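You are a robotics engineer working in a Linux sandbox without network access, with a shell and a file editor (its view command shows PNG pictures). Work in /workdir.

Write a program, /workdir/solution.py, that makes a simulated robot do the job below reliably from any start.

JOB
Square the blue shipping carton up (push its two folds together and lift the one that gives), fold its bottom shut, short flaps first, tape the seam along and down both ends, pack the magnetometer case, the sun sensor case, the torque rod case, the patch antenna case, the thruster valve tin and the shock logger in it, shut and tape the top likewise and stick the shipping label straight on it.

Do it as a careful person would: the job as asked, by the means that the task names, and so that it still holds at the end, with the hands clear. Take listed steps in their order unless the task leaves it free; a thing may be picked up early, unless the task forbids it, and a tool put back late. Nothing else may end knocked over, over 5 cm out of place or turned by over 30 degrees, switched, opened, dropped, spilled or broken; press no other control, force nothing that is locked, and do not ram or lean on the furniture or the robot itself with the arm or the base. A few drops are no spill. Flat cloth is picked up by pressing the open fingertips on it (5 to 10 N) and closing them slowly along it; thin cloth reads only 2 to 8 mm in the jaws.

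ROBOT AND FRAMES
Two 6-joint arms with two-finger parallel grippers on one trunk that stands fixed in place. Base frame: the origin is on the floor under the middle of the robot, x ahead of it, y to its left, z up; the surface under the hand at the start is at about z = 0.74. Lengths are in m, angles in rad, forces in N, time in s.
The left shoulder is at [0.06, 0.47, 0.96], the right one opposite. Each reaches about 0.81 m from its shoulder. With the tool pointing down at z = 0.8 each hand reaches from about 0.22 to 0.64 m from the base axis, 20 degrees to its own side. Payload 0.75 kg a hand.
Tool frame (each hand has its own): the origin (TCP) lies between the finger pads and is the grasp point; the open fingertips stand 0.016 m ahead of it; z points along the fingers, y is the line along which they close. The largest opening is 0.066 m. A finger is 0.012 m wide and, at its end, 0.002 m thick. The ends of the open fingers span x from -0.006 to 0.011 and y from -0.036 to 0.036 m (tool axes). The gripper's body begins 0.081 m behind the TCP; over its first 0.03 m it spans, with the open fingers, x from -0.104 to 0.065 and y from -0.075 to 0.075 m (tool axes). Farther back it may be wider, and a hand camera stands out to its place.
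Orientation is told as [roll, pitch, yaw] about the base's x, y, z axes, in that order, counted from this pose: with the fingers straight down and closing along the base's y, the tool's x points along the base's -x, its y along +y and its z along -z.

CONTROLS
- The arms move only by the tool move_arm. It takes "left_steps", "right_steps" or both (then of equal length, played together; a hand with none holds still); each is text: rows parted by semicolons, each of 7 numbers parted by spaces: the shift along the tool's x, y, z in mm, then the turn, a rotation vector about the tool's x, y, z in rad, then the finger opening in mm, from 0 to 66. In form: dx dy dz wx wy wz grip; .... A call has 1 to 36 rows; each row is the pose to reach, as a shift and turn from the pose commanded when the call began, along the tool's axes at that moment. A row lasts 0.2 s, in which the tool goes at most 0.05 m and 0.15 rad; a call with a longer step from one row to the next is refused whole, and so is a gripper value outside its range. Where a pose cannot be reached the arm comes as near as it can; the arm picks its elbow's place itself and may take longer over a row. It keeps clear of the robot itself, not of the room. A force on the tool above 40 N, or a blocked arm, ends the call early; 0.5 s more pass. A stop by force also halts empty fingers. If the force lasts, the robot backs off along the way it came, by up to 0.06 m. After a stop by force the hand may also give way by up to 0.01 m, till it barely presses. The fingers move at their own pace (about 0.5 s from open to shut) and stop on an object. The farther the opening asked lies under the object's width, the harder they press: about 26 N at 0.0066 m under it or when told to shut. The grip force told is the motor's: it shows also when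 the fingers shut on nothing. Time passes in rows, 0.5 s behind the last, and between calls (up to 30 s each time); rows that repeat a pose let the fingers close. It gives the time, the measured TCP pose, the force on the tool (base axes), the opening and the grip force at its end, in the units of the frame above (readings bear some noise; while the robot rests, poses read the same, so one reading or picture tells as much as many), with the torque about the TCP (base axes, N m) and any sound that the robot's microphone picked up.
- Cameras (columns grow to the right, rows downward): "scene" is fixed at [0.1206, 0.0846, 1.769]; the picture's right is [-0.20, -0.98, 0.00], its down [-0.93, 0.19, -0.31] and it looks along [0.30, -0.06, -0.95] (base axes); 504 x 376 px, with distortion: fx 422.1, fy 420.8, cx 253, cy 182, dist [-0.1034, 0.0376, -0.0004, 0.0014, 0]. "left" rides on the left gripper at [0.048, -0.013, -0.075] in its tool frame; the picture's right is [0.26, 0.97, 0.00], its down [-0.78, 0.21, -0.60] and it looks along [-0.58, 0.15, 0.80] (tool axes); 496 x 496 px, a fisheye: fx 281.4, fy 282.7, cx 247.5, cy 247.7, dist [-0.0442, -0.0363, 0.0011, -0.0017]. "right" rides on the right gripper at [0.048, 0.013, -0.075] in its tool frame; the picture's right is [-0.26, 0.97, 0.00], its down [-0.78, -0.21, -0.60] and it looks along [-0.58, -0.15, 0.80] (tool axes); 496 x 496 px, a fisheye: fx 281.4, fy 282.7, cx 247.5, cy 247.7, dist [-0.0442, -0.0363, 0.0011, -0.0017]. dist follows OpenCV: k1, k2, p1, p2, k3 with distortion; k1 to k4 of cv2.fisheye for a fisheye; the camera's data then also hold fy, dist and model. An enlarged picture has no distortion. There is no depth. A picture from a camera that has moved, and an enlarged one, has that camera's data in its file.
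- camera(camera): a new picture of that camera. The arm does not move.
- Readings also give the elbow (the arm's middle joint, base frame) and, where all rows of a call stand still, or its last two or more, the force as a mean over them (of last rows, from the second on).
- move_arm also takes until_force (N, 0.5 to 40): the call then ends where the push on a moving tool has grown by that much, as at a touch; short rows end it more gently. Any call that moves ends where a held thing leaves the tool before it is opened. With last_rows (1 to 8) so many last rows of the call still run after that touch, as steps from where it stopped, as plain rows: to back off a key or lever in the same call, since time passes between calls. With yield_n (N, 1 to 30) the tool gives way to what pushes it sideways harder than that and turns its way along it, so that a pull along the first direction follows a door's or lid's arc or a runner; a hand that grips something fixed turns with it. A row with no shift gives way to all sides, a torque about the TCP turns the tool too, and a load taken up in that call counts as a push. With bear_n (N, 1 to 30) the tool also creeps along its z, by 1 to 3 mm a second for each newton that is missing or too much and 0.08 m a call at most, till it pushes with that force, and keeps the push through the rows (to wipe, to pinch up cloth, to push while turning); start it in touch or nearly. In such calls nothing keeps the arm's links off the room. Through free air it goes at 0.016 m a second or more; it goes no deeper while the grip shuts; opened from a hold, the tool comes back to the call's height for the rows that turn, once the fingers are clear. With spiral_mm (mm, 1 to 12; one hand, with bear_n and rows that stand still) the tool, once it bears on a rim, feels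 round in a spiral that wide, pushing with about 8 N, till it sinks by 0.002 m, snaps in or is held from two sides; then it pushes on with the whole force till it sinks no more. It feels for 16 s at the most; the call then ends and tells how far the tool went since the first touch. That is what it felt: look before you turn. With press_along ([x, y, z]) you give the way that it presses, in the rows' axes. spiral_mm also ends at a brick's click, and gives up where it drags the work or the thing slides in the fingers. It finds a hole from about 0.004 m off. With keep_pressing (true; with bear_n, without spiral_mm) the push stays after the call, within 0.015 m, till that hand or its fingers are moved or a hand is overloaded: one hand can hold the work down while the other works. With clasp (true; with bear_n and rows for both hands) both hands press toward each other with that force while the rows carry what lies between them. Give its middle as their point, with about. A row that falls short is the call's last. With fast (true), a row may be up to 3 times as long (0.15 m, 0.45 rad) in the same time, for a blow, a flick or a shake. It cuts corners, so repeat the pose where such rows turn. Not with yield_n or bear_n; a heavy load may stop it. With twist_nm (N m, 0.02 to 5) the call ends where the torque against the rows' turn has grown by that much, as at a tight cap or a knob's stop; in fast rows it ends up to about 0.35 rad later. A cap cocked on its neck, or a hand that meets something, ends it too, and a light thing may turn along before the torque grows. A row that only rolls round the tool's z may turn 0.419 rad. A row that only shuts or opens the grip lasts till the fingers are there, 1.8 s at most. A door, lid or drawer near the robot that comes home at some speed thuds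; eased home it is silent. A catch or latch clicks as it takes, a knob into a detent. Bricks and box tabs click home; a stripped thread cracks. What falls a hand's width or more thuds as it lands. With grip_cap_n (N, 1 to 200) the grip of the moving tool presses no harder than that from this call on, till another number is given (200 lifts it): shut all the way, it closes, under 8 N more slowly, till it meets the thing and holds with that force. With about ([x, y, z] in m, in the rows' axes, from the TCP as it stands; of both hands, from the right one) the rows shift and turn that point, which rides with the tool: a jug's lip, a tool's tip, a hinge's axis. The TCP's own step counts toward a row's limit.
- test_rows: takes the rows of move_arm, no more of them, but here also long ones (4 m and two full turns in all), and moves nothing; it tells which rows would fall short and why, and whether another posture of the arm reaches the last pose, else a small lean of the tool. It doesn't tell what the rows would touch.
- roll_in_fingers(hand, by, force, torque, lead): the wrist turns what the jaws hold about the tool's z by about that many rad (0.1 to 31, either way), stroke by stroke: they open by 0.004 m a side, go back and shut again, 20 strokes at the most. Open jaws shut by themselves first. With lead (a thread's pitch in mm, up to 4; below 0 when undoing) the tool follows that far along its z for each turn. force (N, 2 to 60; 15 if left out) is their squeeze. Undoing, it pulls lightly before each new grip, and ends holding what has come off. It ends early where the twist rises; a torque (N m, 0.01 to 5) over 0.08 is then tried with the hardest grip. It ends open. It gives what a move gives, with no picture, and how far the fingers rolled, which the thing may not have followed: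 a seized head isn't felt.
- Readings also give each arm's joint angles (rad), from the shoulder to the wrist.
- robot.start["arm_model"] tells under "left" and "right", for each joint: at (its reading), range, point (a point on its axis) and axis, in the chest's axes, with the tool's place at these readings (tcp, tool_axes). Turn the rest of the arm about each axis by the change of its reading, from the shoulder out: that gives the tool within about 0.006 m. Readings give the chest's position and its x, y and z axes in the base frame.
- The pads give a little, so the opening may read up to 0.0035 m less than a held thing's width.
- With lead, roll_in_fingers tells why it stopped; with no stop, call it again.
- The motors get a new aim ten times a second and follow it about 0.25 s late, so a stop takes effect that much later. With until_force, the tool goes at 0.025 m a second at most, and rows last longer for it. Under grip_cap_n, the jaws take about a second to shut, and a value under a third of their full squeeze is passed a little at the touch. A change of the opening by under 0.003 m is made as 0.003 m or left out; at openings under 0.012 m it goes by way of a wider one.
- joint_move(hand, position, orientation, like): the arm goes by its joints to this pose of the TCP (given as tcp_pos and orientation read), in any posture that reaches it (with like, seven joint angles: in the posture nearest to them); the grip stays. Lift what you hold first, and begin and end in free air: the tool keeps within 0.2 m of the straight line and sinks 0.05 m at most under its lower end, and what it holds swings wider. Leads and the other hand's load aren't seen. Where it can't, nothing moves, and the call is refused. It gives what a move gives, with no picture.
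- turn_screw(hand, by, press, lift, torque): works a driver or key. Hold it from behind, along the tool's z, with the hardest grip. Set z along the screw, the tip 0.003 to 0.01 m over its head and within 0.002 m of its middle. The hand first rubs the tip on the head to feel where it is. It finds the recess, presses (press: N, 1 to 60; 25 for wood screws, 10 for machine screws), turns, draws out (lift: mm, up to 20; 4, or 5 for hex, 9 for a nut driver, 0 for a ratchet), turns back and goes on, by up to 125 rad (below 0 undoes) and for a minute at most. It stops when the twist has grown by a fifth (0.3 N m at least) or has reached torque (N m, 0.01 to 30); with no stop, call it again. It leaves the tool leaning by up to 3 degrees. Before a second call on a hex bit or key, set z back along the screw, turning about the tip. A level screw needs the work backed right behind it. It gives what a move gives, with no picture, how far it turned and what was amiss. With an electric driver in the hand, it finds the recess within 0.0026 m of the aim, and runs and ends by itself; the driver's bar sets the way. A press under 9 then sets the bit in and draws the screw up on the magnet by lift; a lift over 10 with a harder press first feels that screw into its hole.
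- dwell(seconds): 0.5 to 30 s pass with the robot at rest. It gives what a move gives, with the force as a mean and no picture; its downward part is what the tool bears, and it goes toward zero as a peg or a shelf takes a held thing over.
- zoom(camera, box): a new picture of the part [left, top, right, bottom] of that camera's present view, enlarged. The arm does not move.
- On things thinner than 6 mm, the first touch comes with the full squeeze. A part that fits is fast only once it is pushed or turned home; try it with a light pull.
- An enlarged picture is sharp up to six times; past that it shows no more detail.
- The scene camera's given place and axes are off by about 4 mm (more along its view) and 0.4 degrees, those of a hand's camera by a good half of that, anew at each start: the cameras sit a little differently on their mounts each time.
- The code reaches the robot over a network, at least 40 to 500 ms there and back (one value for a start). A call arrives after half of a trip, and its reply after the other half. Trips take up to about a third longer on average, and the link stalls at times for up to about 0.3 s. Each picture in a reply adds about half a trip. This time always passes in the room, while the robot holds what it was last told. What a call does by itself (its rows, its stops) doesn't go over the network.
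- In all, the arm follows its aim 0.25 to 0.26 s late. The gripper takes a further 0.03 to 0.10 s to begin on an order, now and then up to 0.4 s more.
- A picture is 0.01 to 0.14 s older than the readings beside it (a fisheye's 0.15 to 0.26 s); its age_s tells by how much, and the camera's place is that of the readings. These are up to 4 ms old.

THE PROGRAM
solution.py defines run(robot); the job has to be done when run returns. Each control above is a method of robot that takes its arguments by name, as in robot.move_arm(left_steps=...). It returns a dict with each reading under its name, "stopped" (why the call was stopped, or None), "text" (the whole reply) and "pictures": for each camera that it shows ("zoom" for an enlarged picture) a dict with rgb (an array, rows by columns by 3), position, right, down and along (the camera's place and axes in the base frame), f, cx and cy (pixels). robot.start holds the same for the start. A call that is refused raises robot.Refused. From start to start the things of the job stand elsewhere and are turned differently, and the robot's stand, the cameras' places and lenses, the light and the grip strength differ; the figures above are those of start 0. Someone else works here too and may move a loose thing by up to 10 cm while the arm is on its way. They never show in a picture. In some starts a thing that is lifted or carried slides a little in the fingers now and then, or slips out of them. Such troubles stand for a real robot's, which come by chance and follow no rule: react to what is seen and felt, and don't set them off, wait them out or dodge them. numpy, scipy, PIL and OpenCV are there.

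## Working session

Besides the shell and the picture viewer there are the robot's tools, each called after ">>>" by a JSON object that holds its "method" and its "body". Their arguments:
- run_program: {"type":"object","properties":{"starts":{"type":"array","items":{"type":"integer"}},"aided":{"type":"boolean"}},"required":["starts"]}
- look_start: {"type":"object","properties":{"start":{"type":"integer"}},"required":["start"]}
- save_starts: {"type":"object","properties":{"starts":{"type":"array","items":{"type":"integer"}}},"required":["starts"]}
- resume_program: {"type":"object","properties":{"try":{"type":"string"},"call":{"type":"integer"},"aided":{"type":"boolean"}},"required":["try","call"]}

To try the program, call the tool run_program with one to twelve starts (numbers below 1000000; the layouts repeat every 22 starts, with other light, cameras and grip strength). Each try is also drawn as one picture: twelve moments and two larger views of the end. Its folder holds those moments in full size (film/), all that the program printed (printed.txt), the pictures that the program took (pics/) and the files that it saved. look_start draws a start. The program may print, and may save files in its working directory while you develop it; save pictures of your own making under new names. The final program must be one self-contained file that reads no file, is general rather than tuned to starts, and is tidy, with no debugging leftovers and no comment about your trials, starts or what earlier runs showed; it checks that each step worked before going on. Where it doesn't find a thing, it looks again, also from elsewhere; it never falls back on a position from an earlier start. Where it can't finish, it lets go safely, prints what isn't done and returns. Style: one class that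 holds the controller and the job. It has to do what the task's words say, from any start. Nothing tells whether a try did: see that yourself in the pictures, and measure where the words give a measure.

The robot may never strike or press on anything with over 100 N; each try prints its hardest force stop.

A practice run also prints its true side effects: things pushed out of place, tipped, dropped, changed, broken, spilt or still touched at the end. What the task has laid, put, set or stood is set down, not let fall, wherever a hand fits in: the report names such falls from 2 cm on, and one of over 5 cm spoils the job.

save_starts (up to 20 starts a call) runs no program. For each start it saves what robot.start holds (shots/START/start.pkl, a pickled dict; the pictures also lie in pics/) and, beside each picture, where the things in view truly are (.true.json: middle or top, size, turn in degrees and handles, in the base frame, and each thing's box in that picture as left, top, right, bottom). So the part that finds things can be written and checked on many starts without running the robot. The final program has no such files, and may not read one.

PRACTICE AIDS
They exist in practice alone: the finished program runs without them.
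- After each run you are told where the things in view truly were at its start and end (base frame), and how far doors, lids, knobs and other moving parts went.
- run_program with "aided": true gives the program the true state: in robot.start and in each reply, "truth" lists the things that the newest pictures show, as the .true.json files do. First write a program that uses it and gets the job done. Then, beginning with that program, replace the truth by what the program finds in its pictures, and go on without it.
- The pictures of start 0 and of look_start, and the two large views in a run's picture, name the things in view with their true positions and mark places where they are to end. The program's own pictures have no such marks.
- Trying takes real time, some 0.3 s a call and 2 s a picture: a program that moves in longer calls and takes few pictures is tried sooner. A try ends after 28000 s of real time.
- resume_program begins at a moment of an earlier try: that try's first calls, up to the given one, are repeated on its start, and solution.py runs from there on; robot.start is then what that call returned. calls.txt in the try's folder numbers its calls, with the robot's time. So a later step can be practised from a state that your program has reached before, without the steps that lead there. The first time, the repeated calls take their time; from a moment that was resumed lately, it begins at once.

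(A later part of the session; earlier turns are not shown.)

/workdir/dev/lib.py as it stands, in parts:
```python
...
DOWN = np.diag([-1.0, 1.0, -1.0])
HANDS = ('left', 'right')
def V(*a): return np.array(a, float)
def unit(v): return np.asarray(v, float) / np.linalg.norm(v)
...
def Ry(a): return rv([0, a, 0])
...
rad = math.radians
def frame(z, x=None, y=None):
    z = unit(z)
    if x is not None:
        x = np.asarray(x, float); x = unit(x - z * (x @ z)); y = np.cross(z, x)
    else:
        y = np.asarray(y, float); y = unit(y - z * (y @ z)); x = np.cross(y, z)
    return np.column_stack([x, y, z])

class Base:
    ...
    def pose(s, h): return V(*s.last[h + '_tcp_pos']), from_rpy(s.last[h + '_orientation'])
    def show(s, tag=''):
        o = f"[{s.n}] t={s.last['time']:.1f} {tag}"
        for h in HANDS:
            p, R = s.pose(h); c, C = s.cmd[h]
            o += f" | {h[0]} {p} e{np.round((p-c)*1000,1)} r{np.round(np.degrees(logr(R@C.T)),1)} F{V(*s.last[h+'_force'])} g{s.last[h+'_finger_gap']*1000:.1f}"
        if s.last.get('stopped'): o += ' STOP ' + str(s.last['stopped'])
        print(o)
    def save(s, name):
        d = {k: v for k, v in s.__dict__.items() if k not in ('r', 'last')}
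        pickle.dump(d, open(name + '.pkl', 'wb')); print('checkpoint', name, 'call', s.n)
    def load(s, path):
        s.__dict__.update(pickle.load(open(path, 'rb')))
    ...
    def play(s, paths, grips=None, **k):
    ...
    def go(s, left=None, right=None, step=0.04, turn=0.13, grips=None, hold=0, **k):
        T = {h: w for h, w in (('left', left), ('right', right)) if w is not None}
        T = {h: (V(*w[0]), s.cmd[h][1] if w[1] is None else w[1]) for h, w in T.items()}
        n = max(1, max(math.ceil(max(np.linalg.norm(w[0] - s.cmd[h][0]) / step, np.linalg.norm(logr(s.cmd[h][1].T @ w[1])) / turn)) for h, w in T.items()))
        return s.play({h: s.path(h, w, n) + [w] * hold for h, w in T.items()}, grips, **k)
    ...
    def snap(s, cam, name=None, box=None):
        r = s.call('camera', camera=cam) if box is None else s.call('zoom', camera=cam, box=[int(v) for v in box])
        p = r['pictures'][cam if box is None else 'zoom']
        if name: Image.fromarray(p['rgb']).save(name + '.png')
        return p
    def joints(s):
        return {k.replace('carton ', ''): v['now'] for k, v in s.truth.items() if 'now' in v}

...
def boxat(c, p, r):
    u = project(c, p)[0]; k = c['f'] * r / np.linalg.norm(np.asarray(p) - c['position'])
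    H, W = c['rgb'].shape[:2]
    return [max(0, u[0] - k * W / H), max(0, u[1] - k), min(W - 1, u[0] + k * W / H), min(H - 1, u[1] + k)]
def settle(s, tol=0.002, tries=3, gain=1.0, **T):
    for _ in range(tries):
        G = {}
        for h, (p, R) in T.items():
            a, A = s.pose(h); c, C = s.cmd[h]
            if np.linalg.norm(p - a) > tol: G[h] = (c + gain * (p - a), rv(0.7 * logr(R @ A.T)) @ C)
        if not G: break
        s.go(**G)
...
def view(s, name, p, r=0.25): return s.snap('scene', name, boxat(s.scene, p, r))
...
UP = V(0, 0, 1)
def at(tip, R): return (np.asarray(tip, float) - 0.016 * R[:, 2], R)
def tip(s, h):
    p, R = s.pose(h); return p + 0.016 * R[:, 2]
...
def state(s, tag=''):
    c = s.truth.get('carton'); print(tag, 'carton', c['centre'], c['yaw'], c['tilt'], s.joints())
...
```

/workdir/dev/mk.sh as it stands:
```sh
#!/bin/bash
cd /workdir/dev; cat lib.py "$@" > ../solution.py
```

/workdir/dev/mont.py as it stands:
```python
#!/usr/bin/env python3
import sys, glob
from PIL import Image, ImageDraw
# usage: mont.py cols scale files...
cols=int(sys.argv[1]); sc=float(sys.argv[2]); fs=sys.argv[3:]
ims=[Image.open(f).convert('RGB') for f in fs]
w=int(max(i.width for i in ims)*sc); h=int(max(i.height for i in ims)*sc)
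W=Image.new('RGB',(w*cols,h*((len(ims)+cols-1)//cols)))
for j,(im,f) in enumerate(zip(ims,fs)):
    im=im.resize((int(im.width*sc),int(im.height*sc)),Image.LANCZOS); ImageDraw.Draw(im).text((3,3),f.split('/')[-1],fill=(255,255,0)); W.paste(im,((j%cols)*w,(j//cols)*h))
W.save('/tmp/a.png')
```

>>> {"method": "run_program", "body": {"starts": [0], "aided": true}}

```text
start 0: the program ran to its end; ended at 11 s after 10 calls; force stops 1, the hardest at 40 N; side effects: ship gun is still touched; ship patch is still touched; picture: runs/007_start0/film.png
truly, at the start (base frame, m): blue shipping carton middle [0.391, -0.018, 0.742], turned -96.0 degrees; magnetometer case middle [0.532, 0.235, 0.754], turned -41.0 degrees; blue shipping carton inside top [0.346, -0.013, 0.828], turned -96.0 degrees; sun sensor case middle [0.585, 0.082, 0.753], turned 87.0 degrees; torque rod case middle [0.401, 0.359, 0.754], turned -23.0 degrees; patch antenna case middle [0.442, 0.157, 0.751], turned 100.0 degrees; thruster valve tin middle [0.304, 0.316, 0.756], turned 8.0 degrees; shock logger middle [0.334, 0.212, 0.75], turned 44.0 degrees; shipping label middle [0.658, -0.363, 0.815], turned -92.0 degrees; blue shipping carton left wall middle [0.394, 0.017, 0.749], turned to 2.0 degrees (shut 90.0, open 0.0); blue shipping carton left top flap middle [0.484, 0.008, 0.749], turned to 0.0 degrees (shut 90.0, open 0.0); blue shipping carton left bottom flap middle [0.305, 0.026, 0.749], turned to 0.0 degrees (shut 90.0, open 0.0); blue shipping carton back bottom flap middle [0.28, -0.177, 0.752], turned to 0.0 degrees (shut 90.0, open 0.0); blue shipping carton front bottom flap middle [0.297, -0.008, 0.742], turned to 0.0 degrees (shut 90.0, open 0.0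); blue shipping carton back wall middle [0.374, -0.187, 0.752], turned to 178.0 degrees (shut 90.0, open 0.0); blue shipping carton front top flap middle [0.484, -0.027, 0.742], turned to 0.0 degrees (shut 90.0, open 0.0)
truly, at the end (base frame, m): blue shipping carton middle [0.391, -0.018, 0.742], turned -96.0 degrees; magnetometer case middle [0.532, 0.235, 0.754], turned -41.0 degrees; blue shipping carton inside top [0.346, -0.013, 0.828], turned -96.0 degrees; sun sensor case middle [0.585, 0.082, 0.753], turned 87.0 degrees; torque rod case middle [0.401, 0.359, 0.754], turned -23.0 degrees; patch antenna case middle [0.443, 0.157, 0.751], turned 100.0 degrees; thruster valve tin middle [0.304, 0.316, 0.756], turned 8.0 degrees; shock logger middle [0.334, 0.212, 0.75], turned 44.0 degrees; shipping label middle [0.658, -0.363, 0.815], turned -92.0 degrees; red tape gun middle [0.42, -0.407, 0.773], turned 35.0 degrees; blue shipping carton left wall middle [0.394, 0.017, 0.749], turned to 2.0 degrees (shut 90.0, open 0.0); blue shipping carton right wall middle [0.37, -0.222, 0.745], turned to 2.0 degrees (shut 90.0, open 0.0); blue shipping carton left top flap middle [0.484, 0.008, 0.749], turned to 0.0 degrees (shut 90.0, open 0.0); blue shipping carton left bottom flap middle [0.305, 0.026, 0.749], turned to 0.0 degrees (shut 90.0, open 0.0); blue shipping carton back wall middle [0.374, -0.187, 0.752], turned to 178.0 degrees (shut 90.0, open 0.0); blue shipping carton right bottom flap middle [0.281, -0.213, 0.745], turned to -0.0 degrees (shut 90.0, open 0.0)
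truly, parts that move: blue shipping carton left wall turns from 90 (shut) to 0 (open) degrees: 2 at the start, 2 to 2 on the way, 2 at the end; blue shipping carton left top flap turns from 90 (shut) to 0 (open) degrees: 0 at the start, 0 to 0 on the way, 0 at the end; blue shipping carton left bottom flap turns from 90 (shut) to 0 (open) degrees: 0 at the start, 0 to 0 on the way, 0 at the end; blue shipping carton back bottom flap turns from 90 (shut) to 0 (open) degrees: 0 at the start, 0 to 0 on the way, 0 at the end; blue shipping carton front bottom flap turns from 90 (shut) to 0 (open) degrees: 0 at the start, 0 to 0 on the way, 0 at the end; blue shipping carton back wall turns from 90 (shut) to 0 (open) degrees: 178 at the start, 178 to 178 on the way, 178 at the end; blue shipping carton front top flap turns from 90 (shut) to 0 (open) degrees: 0 at the start, 0 to 0 on the way, 0 at the end; blue shipping carton back top flap turns from 90 (shut) to 0 (open) degrees: 0 at the start, 0 to 0 on the way, 0 at the end
[-0.528  0.724  1.801 -1.246  0.699  0.611] [-0.011  0.555  2.337  1.416  0.793 -1.219]
[1] t=2.2  | l [0.408 0.125 0.881] e[ 1.7 -1.6  8.8] r[ 0.1 -0.9 -0.5] F[ 1.6 -1.9  1.4] g0.0 | r [ 0.36  -0.33   0.956] e[1.7 2.5 4.4] r[ 0.3 -1.   0.2] F[ 0.4 -0.5  2.2] g0.0
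[2] t=4.3  | l [0.406 0.126 0.779] e[0. 0. 0.] r[0. 0. 0.] F[-0.6 -0.2 -1.1] g0.0 | r [ 0.357 -0.327  0.783] e[0. 0. 0.] r[0. 0. 0.] F[ 1.2  2.7 -0.2] g0.0 STOP stopped in row 5 (right hand): the force on the tool passed its limit at 40 N (the readings are from after the stop); the commanded pose is now the measured one
[5] t=7.0  | l [0.408 0.126 0.772] e[ 4.2 -4.8 12.1] r[-0.9 -1.4 -0.3] F[0.9 0.4 1.8] g0.0 | r [ 0.361 -0.335  0.773] e[ 7.6 -1.6 15.1] r[ 0.5 -1.9 -0.9] F[-9.6 -1.2 29.2] g0.0
[7] t=8.9  | l [0.405 0.127 0.76 ] e[0. 0. 0.] r[0. 0. 0.] F[-0.9 -2.4  3.6] g0.0 | r [ 0.362 -0.334  0.773] e[ 8.  -1.3 15.3] r[ 0.5 -1.8 -1. ] F[-1.7 -1.3 10.1] g0.0 STOP stopped in row 1 (left hand): the force on the tool changed by as much as was asked; the commanded pose now lies on the row's line, as far along as the tool got
[0.404 0.116 0.748]
[8] t=10.2  | l [0.405 0.127 0.76 ] e[0.  0.  0.1] r[ 0.1 -0.  -0.1] F[0.3 0.9 2.3] g0.0 | r [ 0.362 -0.334  0.773] e[0. 0. 0.] r[0. 0. 0.] F[0.5 1.3 3.4] g0.0 STOP stopped in row 1 (right hand): the force on the tool changed by as much as was asked; the commanded pose now lies on the row's line, as far along as the tool got
[ 0.363 -0.323  0.762]
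checkpoint c1 call 10
```

```bash
cd /workdir; d=$(ls -d runs/* | tail -1);  dev/mont.py 3 1 $d/[a-g].png
```

```text
(no output)
```

View /tmp/a.png

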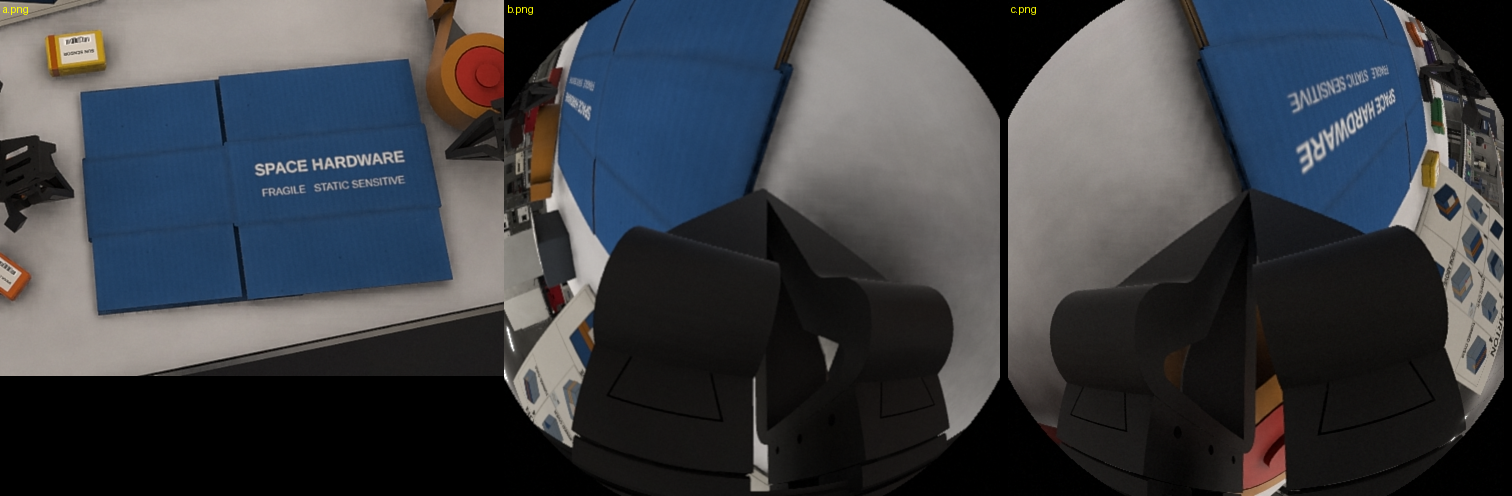

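```bash
cd /workdir/dev; cat > e4.py <<'EOF'
def run(robot):
    s = Base(robot)
    c=s.truth['carton']; C=V(*c['centre']); C[2]=0.74; a=rad(c['yaw']); ex=V(math.cos(a),math.sin(a),0); ey=np.cross(UP,ex)
    def T(t): return frame(ex*math.sin(rad(t))-UP*math.cos(rad(t)), y=-ex)
    RL=T(5); RR=T(-14)
    L=C-ex*0.135; Rr=C+ex*0.305
    s.go(left=at(L+UP*0.12,RL),right=at(Rr+UP*0.2,RR),grips={'left':0,'right':0})
    s.go(left=at(L+UP*0.02,RL),right=at(Rr+UP*0.02,RR))
    s.settle(left=at(L+UP*0.02,RL),right=at(Rr+UP*0.02,RR)); s.show()
    for h in HANDS:
        s.go(**{h:(s.cmd[h][0]-UP*0.04,None)},until_force=5); s.show(); print(s.tip(h))
    s.save('c1')
    zl=s.tip('left')[2]; zr=s.tip('right')[2]
    L=C-ex*0.120; L[2]=zl+0.002; Rr=C+ex*0.285; Rr[2]=zr+0.002
    s.go(left=at(L,RL),right=at(Rr,RR),step=0.01); s.show(); s.view('a',C+ex*0.08,0.22); s.state()
    H=C+ex*0.12; H[2]=zr+0.002
    def arc(t,r): return H+r*(ex*math.cos(rad(t))+UP*math.sin(rad(t)))
    s.play({'right':[at(arc(t,0.162),T(-14-t)) for t in range(2,21,2)]}); s.show(); s.view('b',C+ex*0.08,0.22); s.state()
    s.play({'right':[at(arc(t,0.158),T(-14-t)) for t in range(22,46,3)]}); s.show(); s.view('c',C+ex*0.08,0.22); s.state()
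    s.save('c2')
EOF
./mk.sh e4.py; cat > /workdir/dev/last.sh <<'EOF'
#!/bin/bash
# montage of the named pictures of the newest run
cd /workdir; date; d=$(ls -d runs/* | tail -1); echo $d; dev/mont.py ${1:-3} ${2:-1} $(ls $d/*.png | grep -v film.png)
EOF
chmod +x last.sh
```

```text
(no output)
```

>>> {"method": "run_program", "body": {"starts": [0], "aided": true}}

```text
start 0: the program ran to its end; ended at 16 s after 11 calls; force stops 0; side effects: ship carton left is still touched; ship carton right is still touched; picture: runs/008_start0/film.png
truly, at the start (base frame, m): blue shipping carton middle [0.391, -0.018, 0.742], turned -96.0 degrees; magnetometer case middle [0.532, 0.235, 0.754], turned -41.0 degrees; blue shipping carton inside top [0.346, -0.013, 0.828], turned -96.0 degrees; sun sensor case middle [0.585, 0.082, 0.753], turned 87.0 degrees; torque rod case middle [0.401, 0.359, 0.754], turned -23.0 degrees; patch antenna case middle [0.442, 0.157, 0.751], turned 100.0 degrees; thruster valve tin middle [0.304, 0.316, 0.756], turned 8.0 degrees; shock logger middle [0.334, 0.212, 0.75], turned 44.0 degrees; shipping label middle [0.658, -0.363, 0.815], turned -92.0 degrees; blue shipping carton left wall middle [0.394, 0.017, 0.749], turned to 2.0 degrees (shut 90.0, open 0.0); blue shipping carton left top flap middle [0.484, 0.008, 0.749], turned to 0.0 degrees (shut 90.0, open 0.0); blue shipping carton left bottom flap middle [0.305, 0.026, 0.749], turned to 0.0 degrees (shut 90.0, open 0.0); blue shipping carton back bottom flap middle [0.28, -0.177, 0.752], turned to 0.0 degrees (shut 90.0, open 0.0); blue shipping carton front bottom flap middle [0.297, -0.008, 0.742], turned to 0.0 degrees (shut 90.0, open 0.0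); blue shipping carton back wall middle [0.374, -0.187, 0.752], turned to 178.0 degrees (shut 90.0, open 0.0); blue shipping carton front top flap middle [0.484, -0.027, 0.742], turned to 0.0 degrees (shut 90.0, open 0.0)
truly, at the end (base frame, m): blue shipping carton middle [0.393, -0.004, 0.784], turned -94.0 degrees; magnetometer case middle [0.532, 0.235, 0.754], turned -41.0 degrees; blue shipping carton inside top [0.35, 0.03, 0.865], turned -94.0 degrees; sun sensor case middle [0.585, 0.082, 0.753], turned 87.0 degrees; torque rod case middle [0.401, 0.359, 0.754], turned -23.0 degrees; patch antenna case middle [0.445, 0.166, 0.751], turned 94.0 degrees; thruster valve tin middle [0.304, 0.316, 0.756], turned 8.0 degrees; shock logger middle [0.334, 0.212, 0.75], turned 44.0 degrees; shipping label middle [0.658, -0.363, 0.815], turned -92.0 degrees; blue shipping carton right wall middle [0.379, -0.194, 0.86], turned to 2.1 degrees (shut 90.0, open 0.0); blue shipping carton left wall middle [0.395, 0.031, 0.778], turned to 2.1 degrees (shut 90.0, open 0.0); blue shipping carton back wall middle [0.381, -0.159, 0.854], turned to 177.9 degrees (shut 90.0, open 0.0); blue shipping carton right bottom flap middle [0.289, -0.187, 0.86], turned to -0.0 degrees (shut 90.0, open 0.0); blue shipping carton left top flap middle [0.485, 0.025, 0.778], turned to 0.0 degrees (shut 90.0, open 0.0); blue shipping carton left bottom flap middle [0.306, 0.038, 0.778], turned to 0.0 degrees (shut 90.0, open 0.0); blue shipping carton back top flap middle [0.475, -0.166, 0.854], turned to 0.0 degrees (shut 90.0, open 0.0)
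truly, parts that move: blue shipping carton left wall turns from 90 (shut) to 0 (open) degrees: 2 at the start, 2 to 2.1 on the way, 2.1 at the end; blue shipping carton left top flap turns from 90 (shut) to 0 (open) degrees: 0 at the start, 0 to 0 on the way, 0 at the end; blue shipping carton left bottom flap turns from 90 (shut) to 0 (open) degrees: 0 at the start, 0 to 0 on the way, 0 at the end; blue shipping carton back bottom flap turns from 90 (shut) to 0 (open) degrees: 0 at the start, 0 to 0 on the way, 0 at the end; blue shipping carton front bottom flap turns from 90 (shut) to 0 (open) degrees: 0 at the start, 0 to 0 on the way, 0 at the end; blue shipping carton back wall turns from 90 (shut) to 0 (open) degrees: 178 at the start, 177.9 to 178 on the way, 177.9 at the end; blue shipping carton front top flap turns from 90 (shut) to 0 (open) degrees: 0 at the start, 0 to 0 on the way, 0 at the end; blue shipping carton back top flap turns from 90 (shut) to 0 (open) degrees: 0 at the start, 0 to 0 on the way, 0 at the end
[3] t=4.8  | l [0.406 0.117 0.776] e[ 5.  -1.7  8.3] r[-0.5 -0.7  0.4] F[ 1.6 -1.2  2.4] g0.0 | r [ 0.358 -0.324  0.774] e[3.  6.5 5.3] r[ 1.2 -0.6 -0.1] F[0.6 0.8 1.7] g0.0
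[4] t=6.8  | l [0.405 0.118 0.756] e[0. 0. 0.] r[0. 0. 0.] F[-0.3  1.   1.8] g0.0 | r [ 0.358 -0.324  0.774] e[3.  5.8 4.5] r[ 1.2 -0.5 -0.2] F[ 2.2 -0.2  0.1] g0.0 STOP stopped in row 2 (left hand): the force on the tool changed by as much as was asked; the commanded pose now lies on the row's line, as far along as the tool got
[0.405 0.116 0.74 ]
[5] t=8.9  | l [0.405 0.118 0.756] e[0.  0.1 0. ] r[0.  0.1 0. ] F[-0.1 -0.1  0. ] g0.0 | r [ 0.36  -0.324  0.756] e[0. 0. 0.] r[0. 0. 0.] F[-0.9  0.1  5.4] g0.0 STOP stopped in row 2 (right hand): the force on the tool changed by as much as was asked; the commanded pose now lies on the row's line, as far along as the tool got
[ 0.361 -0.32   0.74 ]
checkpoint c1 call 5
[6] t=10.0  | l [0.406 0.106 0.762] e[1.9 3.2 4.2] r[-0.1 -0.2  0.1] F[-4.5  7.1  1.7] g0.0 | r [ 0.358 -0.309  0.759] e[-2.8 -3.3  0.7] r[-0.3  0.3 -0.2] F[-5.7 -4.1  1.6] g0.0
 carton [0.392, -0.011, 0.742] -96.0 0 {'left wall': 2.0, 'left top flap': 0.0, 'left bottom flap': 0.0, 'back bottom flap': 0.0, 'front bottom flap': 0.0, 'back wall': 178.0, 'front top flap': 0.0, 'back top flap': 0.0}
[8] t=13.1  | l [0.41  0.111 0.762] e[6.3 8.1 3.9] r[ 0.6 -0.3  0.1] F[-1.8 12.5  2.2] g0.0 | r [ 0.361 -0.304  0.802] e[-0.1 -6.5 -8.6] r[-1.5  1.   0.1] F[ 3.  -8.9 -3.1] g0.0
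 carton [0.395, -0.005, 0.756] -95.0 7 {'left wall': 2.0, 'left top flap': 0.0, 'left bottom flap': 0.0, 'back bottom flap': 0.0, 'front bottom flap': 0.0, 'back wall': 178.0, 'front top flap': 0.0, 'back top flap': 0.0}
[10] t=15.8  | l [0.409 0.111 0.76 ] e[5.4 8.7 2.2] r[ 0.6 -0.1  0.3] F[-3.   4.8  0.9] g0.0 | r [ 0.369 -0.269  0.859] e[ 3.8 -3.3 -0. ] r[-0.9  0.1 -0.6] F[ 1.4  0.2 -0.3] g0.0
 carton [0.393, -0.004, 0.784] -94.0 21 {'left wall': 2.1, 'left top flap': 0.0, 'left bottom flap': 0.0, 'back bottom flap': 0.0, 'front bottom flap': 0.0, 'back wall': 177.9, 'front top flap': 0.0, 'back top flap': 0.0}
checkpoint c2 call 11
```

```bash
/workdir/dev/last.sh
```

```text
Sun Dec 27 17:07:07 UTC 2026
runs/008_start0
```

View /tmp/a.png

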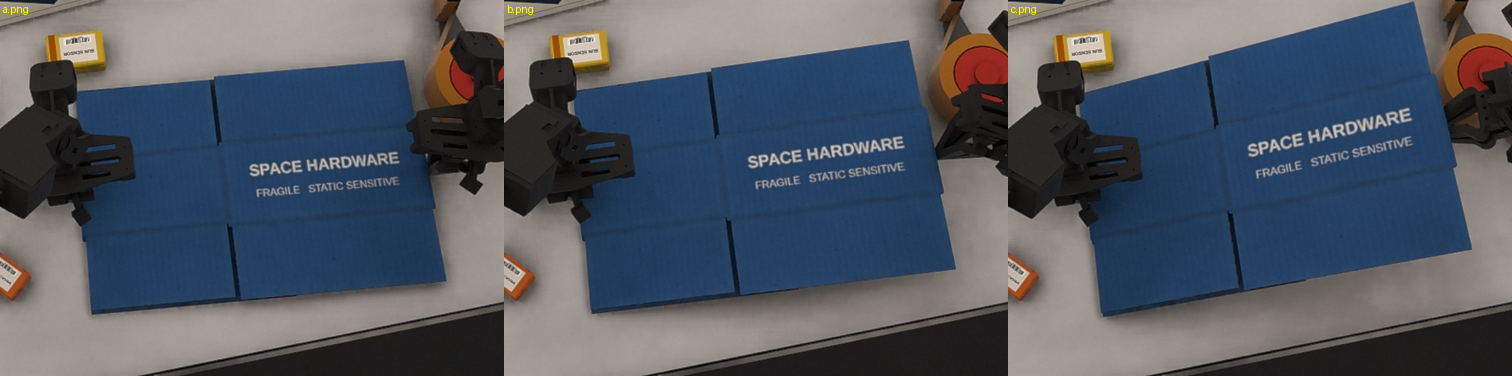

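```bash
cd /workdir/dev; cat > e4.py <<'EOF'
def run(robot):
    s = Base(robot); s.load('/workdir/runs/008_start0/c1.pkl')
    c=s.truth['carton']; C=V(*c['centre']); C[2]=0.74; a=rad(c['yaw']); ex=V(math.cos(a),math.sin(a),0); ey=np.cross(UP,ex)
    def T(t): return frame(ex*math.sin(rad(t))-UP*math.cos(rad(t)), y=-ex)
    RL=T(5); RR=T(-14)
    zl=s.tip('left')[2]; zr=s.tip('right')[2]
    for i,d in enumerate([0,0.006,0.012,0.018,0.024,0.03]):
        L=C-ex*(0.120-d); L[2]=zl-0.002; Rr=C+ex*(0.285-d); Rr[2]=zr+0.002
        r=s.go(left=at(L,RL),right=at(Rr,RR),step=0.003); s.show(); s.view('a%d'%i,C+ex*0.08,0.22); s.state()
        if r['stopped']: break
EOF
./mk.sh e4.py
```

```text
(no output)
```

>>> {"method": "resume_program", "body": {"try": "008_start0", "call": 5, "aided": true}}

```text
start 0: the program ran to its end; ended at 18 s after 10 calls; force stops 1, the hardest at 40 N; side effects: ship carton left is still touched; picture: runs/009_start0/film.png
truly, at the start (base frame, m): blue shipping carton middle [0.391, -0.018, 0.742], turned -96.0 degrees; magnetometer case middle [0.532, 0.235, 0.754], turned -41.0 degrees; blue shipping carton inside top [0.346, -0.013, 0.828], turned -96.0 degrees; sun sensor case middle [0.585, 0.082, 0.753], turned 87.0 degrees; torque rod case middle [0.401, 0.359, 0.754], turned -23.0 degrees; patch antenna case middle [0.442, 0.157, 0.751], turned 100.0 degrees; thruster valve tin middle [0.304, 0.316, 0.756], turned 8.0 degrees; shock logger middle [0.334, 0.212, 0.75], turned 44.0 degrees; shipping label middle [0.658, -0.363, 0.815], turned -92.0 degrees; blue shipping carton left wall middle [0.394, 0.017, 0.749], turned to 2.0 degrees (shut 90.0, open 0.0); blue shipping carton left top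 flap middle [0.484, 0.008, 0.749], turned to 0.0 degrees (shut 90.0, open 0.0); blue shipping carton left bottom flap middle [0.305, 0.026, 0.749], turned to 0.0 degrees (shut 90.0, open 0.0); blue shipping carton back bottom flap middle [0.28, -0.177, 0.752], turned to 0.0 degrees (shut 90.0, open 0.0); blue shipping carton front bottom flap middle [0.297, -0.008, 0.742], turned to 0.0 degrees (shut 90.0, open 0.0); blue shipping carton back wall middle [0.374, -0.187, 0.752], turned to 178.0 degrees (shut 90.0, open 0.0); blue shipping carton front top flap middle [0.484, -0.027, 0.742], turned to 0.0 degrees (shut 90.0, open 0.0)
truly, at the end (base frame, m): blue shipping carton middle [0.401, -0.008, 0.742], turned -97.0 degrees; magnetometer case middle [0.532, 0.235, 0.754], turned -41.0 degrees; blue shipping carton inside top [0.357, -0.002, 0.828], turned -97.0 degrees; sun sensor case middle [0.585, 0.082, 0.753], turned 87.0 degrees; torque rod case middle [0.401, 0.359, 0.754], turned -23.0 degrees; patch antenna case middle [0.442, 0.157, 0.751], turned 100.0 degrees; thruster valve tin middle [0.304, 0.316, 0.756], turned 8.0 degrees; shock logger middle [0.334, 0.212, 0.75], turned 44.0 degrees; shipping label middle [0.658, -0.363, 0.815], turned -92.0 degrees; blue shipping carton left wall middle [0.405, 0.027, 0.749], turned to 2.0 degrees (shut 90.0, open 0.0); blue shipping carton right wall middle [0.376, -0.211, 0.745], turned to 2.0 degrees (shut 90.0, open 0.0); red tape gun middle [0.417, -0.404, 0.769], turned 27.0 degrees; blue shipping carton left top flap middle [0.494, 0.016, 0.749], turned to 0.0 degrees (shut 90.0, open 0.0); blue shipping carton back wall middle [0.38, -0.176, 0.752], turned to 178.0 degrees (shut 90.0, open 0.0);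 blue shipping carton right bottom flap middle [0.287, -0.2, 0.745], turned to -0.0 degrees (shut 90.0, open 0.0); blue shipping carton left bottom flap middle [0.316, 0.038, 0.749], turned to 0.0 degrees (shut 90.0, open 0.0)
truly, parts that move: blue shipping carton left wall turns from 90 (shut) to 0 (open) degrees: 2 at the start, 2 to 2 on the way, 2 at the end; blue shipping carton left top flap turns from 90 (shut) to 0 (open) degrees: 0 at the start, 0 to 0 on the way, 0 at the end; blue shipping carton left bottom flap turns from 90 (shut) to 0 (open) degrees: 0 at the start, 0 to 0 on the way, 0 at the end; blue shipping carton back bottom flap turns from 90 (shut) to 0 (open) degrees: 0 at the start, 0 to 0 on the way, 0 at the end; blue shipping carton front bottom flap turns from 90 (shut) to 0 (open) degrees: 0 at the start, 0 to 0 on the way, 0 at the end; blue shipping carton back wall turns from 90 (shut) to 0 (open) degrees: 178 at the start, 178 to 178 on the way, 178 at the end; blue shipping carton front top flap turns from 90 (shut) to 0 (open) degrees: 0 at the start, 0 to 0.1 on the way, 0.1 at the end; blue shipping carton back top flap turns from 90 (shut) to 0 (open) degrees: 0 at the start, 0 to 0 on the way, 0 at the end
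[6] t=11.0  | l [0.406 0.105 0.758] e[1.9 2.7 4.8] r[-0.2 -0.1 -0.2] F[-5.7  7.7  3.2] g0.0 | r [ 0.358 -0.309  0.759] e[-2.3 -4.1  0.6] r[-0.4  0.3 -0.1] F[-4.  -4.3  0.7] g0.0
 carton [0.393, -0.012, 0.742] -96.0 0 {'left wall': 2.0, 'left top flap': 0.0, 'left bottom flap': 0.0, 'back bottom flap': 0.0, 'front bottom flap': 0.0, 'back wall': 178.0, 'front top flap': 0.0, 'back top flap': 0.0}
[8] t=12.5  | l [0.408 0.106 0.758] e[4.5 9.1 4.5] r[ 0.4 -0.3 -0.3] F[-5.8 13.9  5.7] g0.0 | r [ 0.36  -0.309  0.758] e[-1.8 -9.3  0.5] r[-0.8  0.4 -0.1] F[ -6.1 -12.    5.1] g0.0
 carton [0.394, -0.011, 0.742] -96.0 0 {'left wall': 2.0, 'left top flap': 0.0, 'left bottom flap': 0.0, 'back bottom flap': 0.0, 'front bottom flap': 0.0, 'back wall': 178.0, 'front top flap': 0.0, 'back top flap': 0.0}
[10] t=14.2  | l [0.412 0.106 0.758] e[ 9.7 15.2  4.3] r[ 0.8 -0.4  0.1] F[-4.4 19.6  6.8] g0.0 | r [ 0.361 -0.308  0.758] e[ -1.2 -14.3   0.4] r[-1.1  0.4 -0.2] F[ -8.5 -21.6  10. ] g0.0
 carton [0.395, -0.011, 0.742] -96.0 0 {'left wall': 2.0, 'left top flap': 0.0, 'left bottom flap': 0.0, 'back bottom flap': 0.0, 'front bottom flap': 0.0, 'back wall': 178.0, 'front top flap': 0.0, 'back top flap': 0.0}
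[12] t=15.9  | l [0.415 0.106 0.758] e[13.6 21.7  4.4] r[ 1.6 -0.5  0.2] F[-6.  25.7 10.5] g0.0 | r [ 0.361 -0.306  0.758] e[ -1.5 -18.9  -0.1] r[-1.3  0.7  0.1] F[-12.7 -28.5  16.5] g0.0
 carton [0.397, -0.01, 0.742] -96.0 0 {'left wall': 2.0, 'left top flap': 0.0, 'left bottom flap': 0.0, 'back bottom flap': 0.0, 'front bottom flap': 0.0, 'back wall': 178.0, 'front top flap': 0.0, 'back top flap': 0.0}
[14] t=17.8  | l [0.42  0.11  0.758] e[0. 0. 0.] r[0. 0. 0.] F[ 0.9 -0.1  0.7] g0.0 | r [ 0.361 -0.306  0.758] e[0. 0. 0.] r[0. 0. 0.] F[ 1.6 -1.1  0.2] g0.0 STOP stopped in row 3 (right hand): the force on the tool passed its limit at 40 N (the readings are from after the stop); the commanded pose is now the measured one
 carton [0.401, -0.008, 0.742] -97.0 0 {'left wall': 2.0, 'left top flap': 0.0, 'left bottom flap': 0.0, 'back bottom flap': 0.0, 'front bottom flap': 0.0, 'back wall': 178.0, 'front top flap': 0.1, 'back top flap': 0.0}
```

```bash
cd /workdir/dev; cat >> lib.py <<'EOF'
def handcam(s, h):
    p, R = s.pose(h); g = 1 if h == 'right' else -1
    return dict(position=p + R @ V(0.048, 0.013 * g, -0.075), right=R @ unit([-0.26 * g, 0.966, 0]), down=R @ unit([-0.776, -0.208 * g, -0.595]), along=R @ unit([-0.575, -0.154 * g, 0.803]),
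                f=281.4, fy=282.7, cx=247.5, cy=247.7, dist=[-0.0442, -0.0363, 0.0011, -0.0017], model='fisheye', rgb=np.zeros((496, 496)))
def hview(s, h, name, p, r): return s.snap(h, name, boxat(handcam(s, h), p, r))
Base.hview = hview
EOF
cat > e4.py <<'EOF'
def run(robot):
    s = Base(robot)
    c=s.truth['carton']; C=V(*c['centre']); C[2]=0.74; a=rad(c['yaw']); ex=V(math.cos(a),math.sin(a),0); ey=np.cross(UP,ex)
    F=C+ex*0.29
    s.go(right=at(F-ey*0.11+ex*0.01+UP*0.1,Ry(-0.3)@DOWN),left=at(C-ex*0.13-ey*0.11+UP*0.1,Ry(-0.3)@DOWN))
    s.go(right=at(F-ey*0.11+ex*0.01+UP*0.02,Ry(-0.3)@DOWN),left=at(C-ex*0.13-ey*0.11+UP*0.02,Ry(-0.3)@DOWN))
    s.hview('right','a',F-ey*0.05,0.04); s.hview('left','b',C-ex*0.12-ey*0.05,0.04)
    s.go(right=at(F-ey*0.11+ex*0.01+UP*0.1,Ry(-0.3)@DOWN),left=at(C-ex*0.13-ey*0.11+UP*0.2,Ry(-0.3)@DOWN))
    s.go(right=at(C+ex*0.07-ey*0.14+UP*0.1,Ry(-0.3)@DOWN))
    s.go(right=at(C+ex*0.07-ey*0.14+UP*0.03,Ry(-0.3)@DOWN))
    s.hview('right','c',C+ex*0.07-ey*0.135,0.05); s.hview('right','d',C+ex*0.06-ey*0.06,0.05)
    R=frame(-ex*0.2-UP,x=ex)
    s.go(right=at(F+UP*0.12,R))
    s.go(right=at(F+ex*0.01-ey*0.05+UP*0.02,R))
    s.hview('right','e',F-ey*0.05,0.03)
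EOF
./mk.sh e4.py
```

```text
(no output)
```

>>> {"method": "run_program", "body": {"starts": [2], "aided": true}}

```text
start 2: the program ran to its end; ended at 14 s after 12 calls; force stops 0; side effects: none; picture: runs/010_start2/film.png
truly, at the start (base frame, m): blue shipping carton middle [0.418, 0.073, 0.742], turned -103.0 degrees; magnetometer case middle [0.372, 0.307, 0.754], turned 64.0 degrees; blue shipping carton inside top [0.374, 0.083, 0.828], turned -103.0 degrees; sun sensor case middle [0.615, 0.26, 0.753], turned -177.0 degrees; torque rod case middle [0.668, 0.43, 0.754], turned -19.0 degrees; patch antenna case middle [0.534, 0.288, 0.751], turned 175.0 degrees; thruster valve tin middle [0.454, 0.323, 0.756], turned -95.0 degrees; shock logger middle [0.411, 0.509, 0.75], turned -163.0 degrees; shipping label middle [0.696, -0.345, 0.815], turned -66.0 degrees; blue shipping carton back bottom flap middle [0.288, -0.072, 0.752], turned to 0.0 degrees (shut 90.0, open 0.0); blue shipping carton back wall middle [0.38, -0.093, 0.752], turned to 178.0 degrees (shut 90.0, open 0.0); blue shipping carton front bottom flap middle [0.326, 0.094, 0.742], turned to 0.0 degrees (shut 90.0, open 0.0); blue shipping carton left bottom flap middle [0.338, 0.127, 0.749], turned to 0.0 degrees (shut 90.0, open 0.0); blue shipping carton back top flap middle [0.471, -0.114, 0.752], turned to 0.0 degrees (shut 90.0, open 0.0); blue shipping carton left wall middle [0.426, 0.107, 0.749], turned to 2.0 degrees (shut 90.0, open 0.0); blue shipping carton front top flap middle [0.509, 0.052, 0.742], turned to 0.0 degrees (shut 90.0, open 0.0)
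truly, at the end (base frame, m): blue shipping carton middle [0.418, 0.073, 0.742], turned -103.0 degrees; magnetometer case middle [0.372, 0.307, 0.754], turned 64.0 degrees; blue shipping carton inside top [0.374, 0.083, 0.828], turned -103.0 degrees; sun sensor case middle [0.615, 0.26, 0.753], turned -177.0 degrees; torque rod case middle [0.668, 0.43, 0.754], turned -19.0 degrees; patch antenna case middle [0.534, 0.288, 0.751], turned 175.0 degrees; thruster valve tin middle [0.454, 0.323, 0.756], turned -95.0 degrees; shock logger middle [0.411, 0.509, 0.75], turned -163.0 degrees; shipping label middle [0.696, -0.345, 0.815], turned -66.0 degrees; blue shipping carton right bottom flap middle [0.284, -0.107, 0.745], turned to -0.0 degrees (shut 90.0, open 0.0); blue shipping carton right wall middle [0.372, -0.127, 0.745], turned to 2.0 degrees (shut 90.0, open 0.0); blue shipping carton back wall middle [0.38, -0.093, 0.752], turned to 178.0 degrees (shut 90.0, open 0.0); blue shipping carton back bottom flap middle [0.288, -0.072, 0.752], turned to 0.0 degrees (shut 90.0, open 0.0); blue shipping carton right top flap middle [0.46, -0.147, 0.745], turned to -0.0 degrees (shut 90.0, open 0.0); blue shipping carton back top flap middle [0.471, -0.114, 0.752], turned to 0.0 degrees (shut 90.0, open 0.0); red tape gun middle [0.442, -0.338, 0.769], turned 5.0 degrees
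truly, parts that move: blue shipping carton back bottom flap turns from 90 (shut) to 0 (open) degrees: 0 at the start, 0 to 0 on the way, 0 at the end; blue shipping carton back wall turns from 90 (shut) to 0 (open) degrees: 178 at the start, 178 to 178 on the way, 178 at the end; blue shipping carton front bottom flap turns from 90 (shut) to 0 (open) degrees: 0 at the start, 0 to 0 on the way, 0 at the end; blue shipping carton left bottom flap turns from 90 (shut) to 0 (open) degrees: 0 at the start, 0 to 0 on the way, 0 at the end; blue shipping carton back top flap turns from 90 (shut) to 0 (open) degrees: 0 at the start, 0 to 0 on the way, 0 at the end; blue shipping carton left wall turns from 90 (shut) to 0 (open) degrees: 2 at the start, 2 to 2 on the way, 2 at the end; blue shipping carton front top flap turns from 90 (shut) to 0 (open) degrees: 0 at the start, 0 to 0 on the way, 0 at the end; blue shipping carton left top flap turns from 90 (shut) to 0 (open) degrees: 0 at the start, 0 to 0 on the way, 0 at the end
```

```bash
/workdir/dev/last.sh 3 1.2
```

```text
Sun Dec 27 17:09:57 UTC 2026
runs/010_start2
```

View /tmp/a.png

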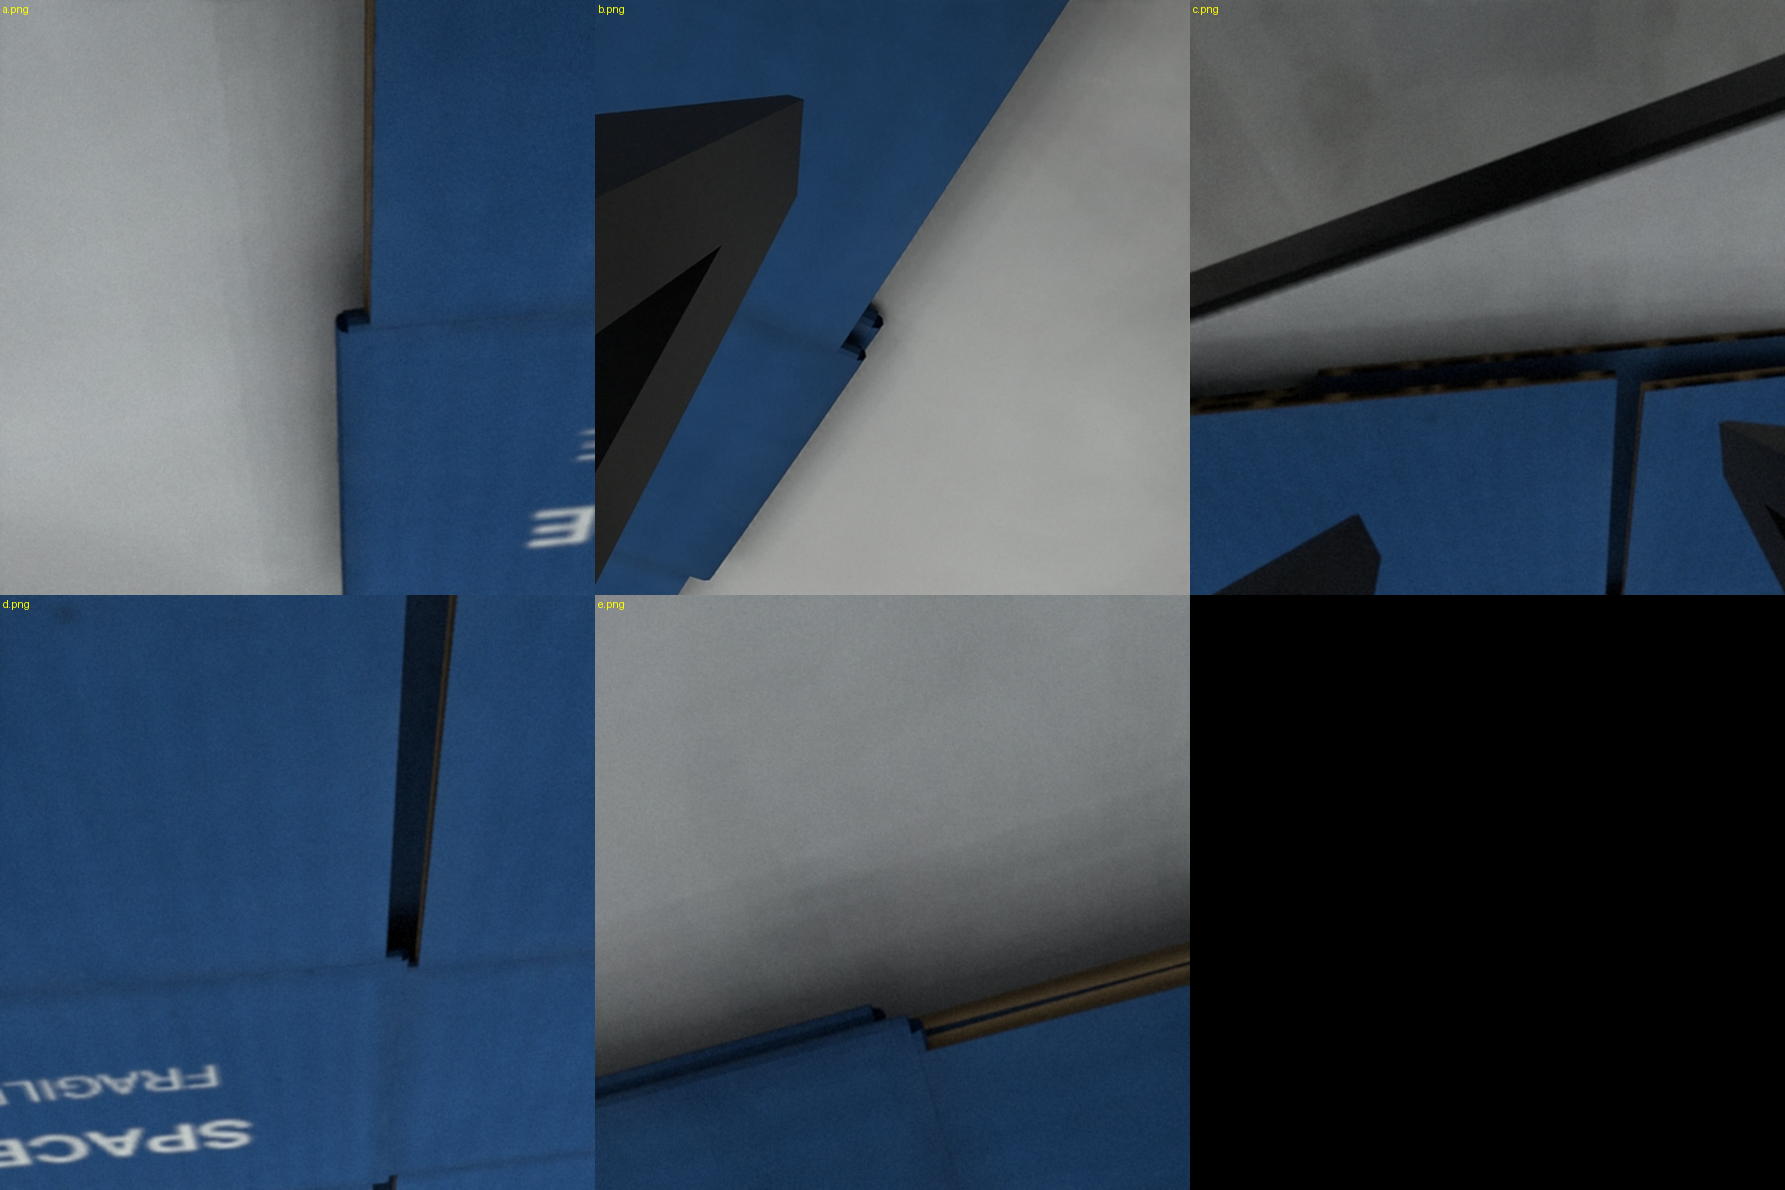

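```bash
cd /workdir/dev; cat > e4.py <<'EOF'
def run(robot):
    s = Base(robot)
    c=s.truth['carton']; C=V(*c['centre']); C[2]=0.74; a=rad(c['yaw']); ex=V(math.cos(a),math.sin(a),0); ey=np.cross(UP,ex)
    def T(t): return frame(ex*math.sin(rad(t))-UP*math.cos(rad(t)), y=-ex)
    RL=T(25); RR=T(-22)
    L=C-ex*0.135; Rr=C+ex*0.305
    s.go(left=at(L+UP*0.12,RL),right=at(Rr+UP*0.2,RR),grips={'left':0,'right':0})
    s.go(left=at(L+UP*0.02,RL),right=at(Rr+UP*0.02,RR))
    s.settle(left=at(L+UP*0.02,RL),right=at(Rr+UP*0.02,RR))
    for h in HANDS:
        s.go(**{h:(s.cmd[h][0]-UP*0.04,None)},until_force=5); print(s.tip(h))
    s.save('c1')
    zl=s.tip('left')[2]; zr=s.tip('right')[2]
    L=C-ex*0.110; L[2]=zl-0.007; Rr=C+ex*0.295; Rr[2]=zr+0.0085
    s.go(left=at(L,RL),right=at(Rr,RR),step=0.01); s.settle(right=at(Rr,RR),tol=0.001); s.show(); print(s.tip('left'),s.tip('right'))
    for i,(d,u) in enumerate([(0.015,0),(0.025,0),(0.03,0.005),(0.032,0.015),(0.034,0.03),(0.038,0.045)]):
        r=s.go(left=at(L+ex*d*0.3,RL),right=at(Rr-ex*d+UP*u,RR),step=0.003); s.show(); s.view('a%d'%i,C+ex*0.08,0.22); print(s.tip('left'),s.tip('right'), s.truth['carton']['tilt'], s.joints()['left wall'])
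        if r['stopped']: break
EOF
./mk.sh e4.py
```

```text
(no output)
```

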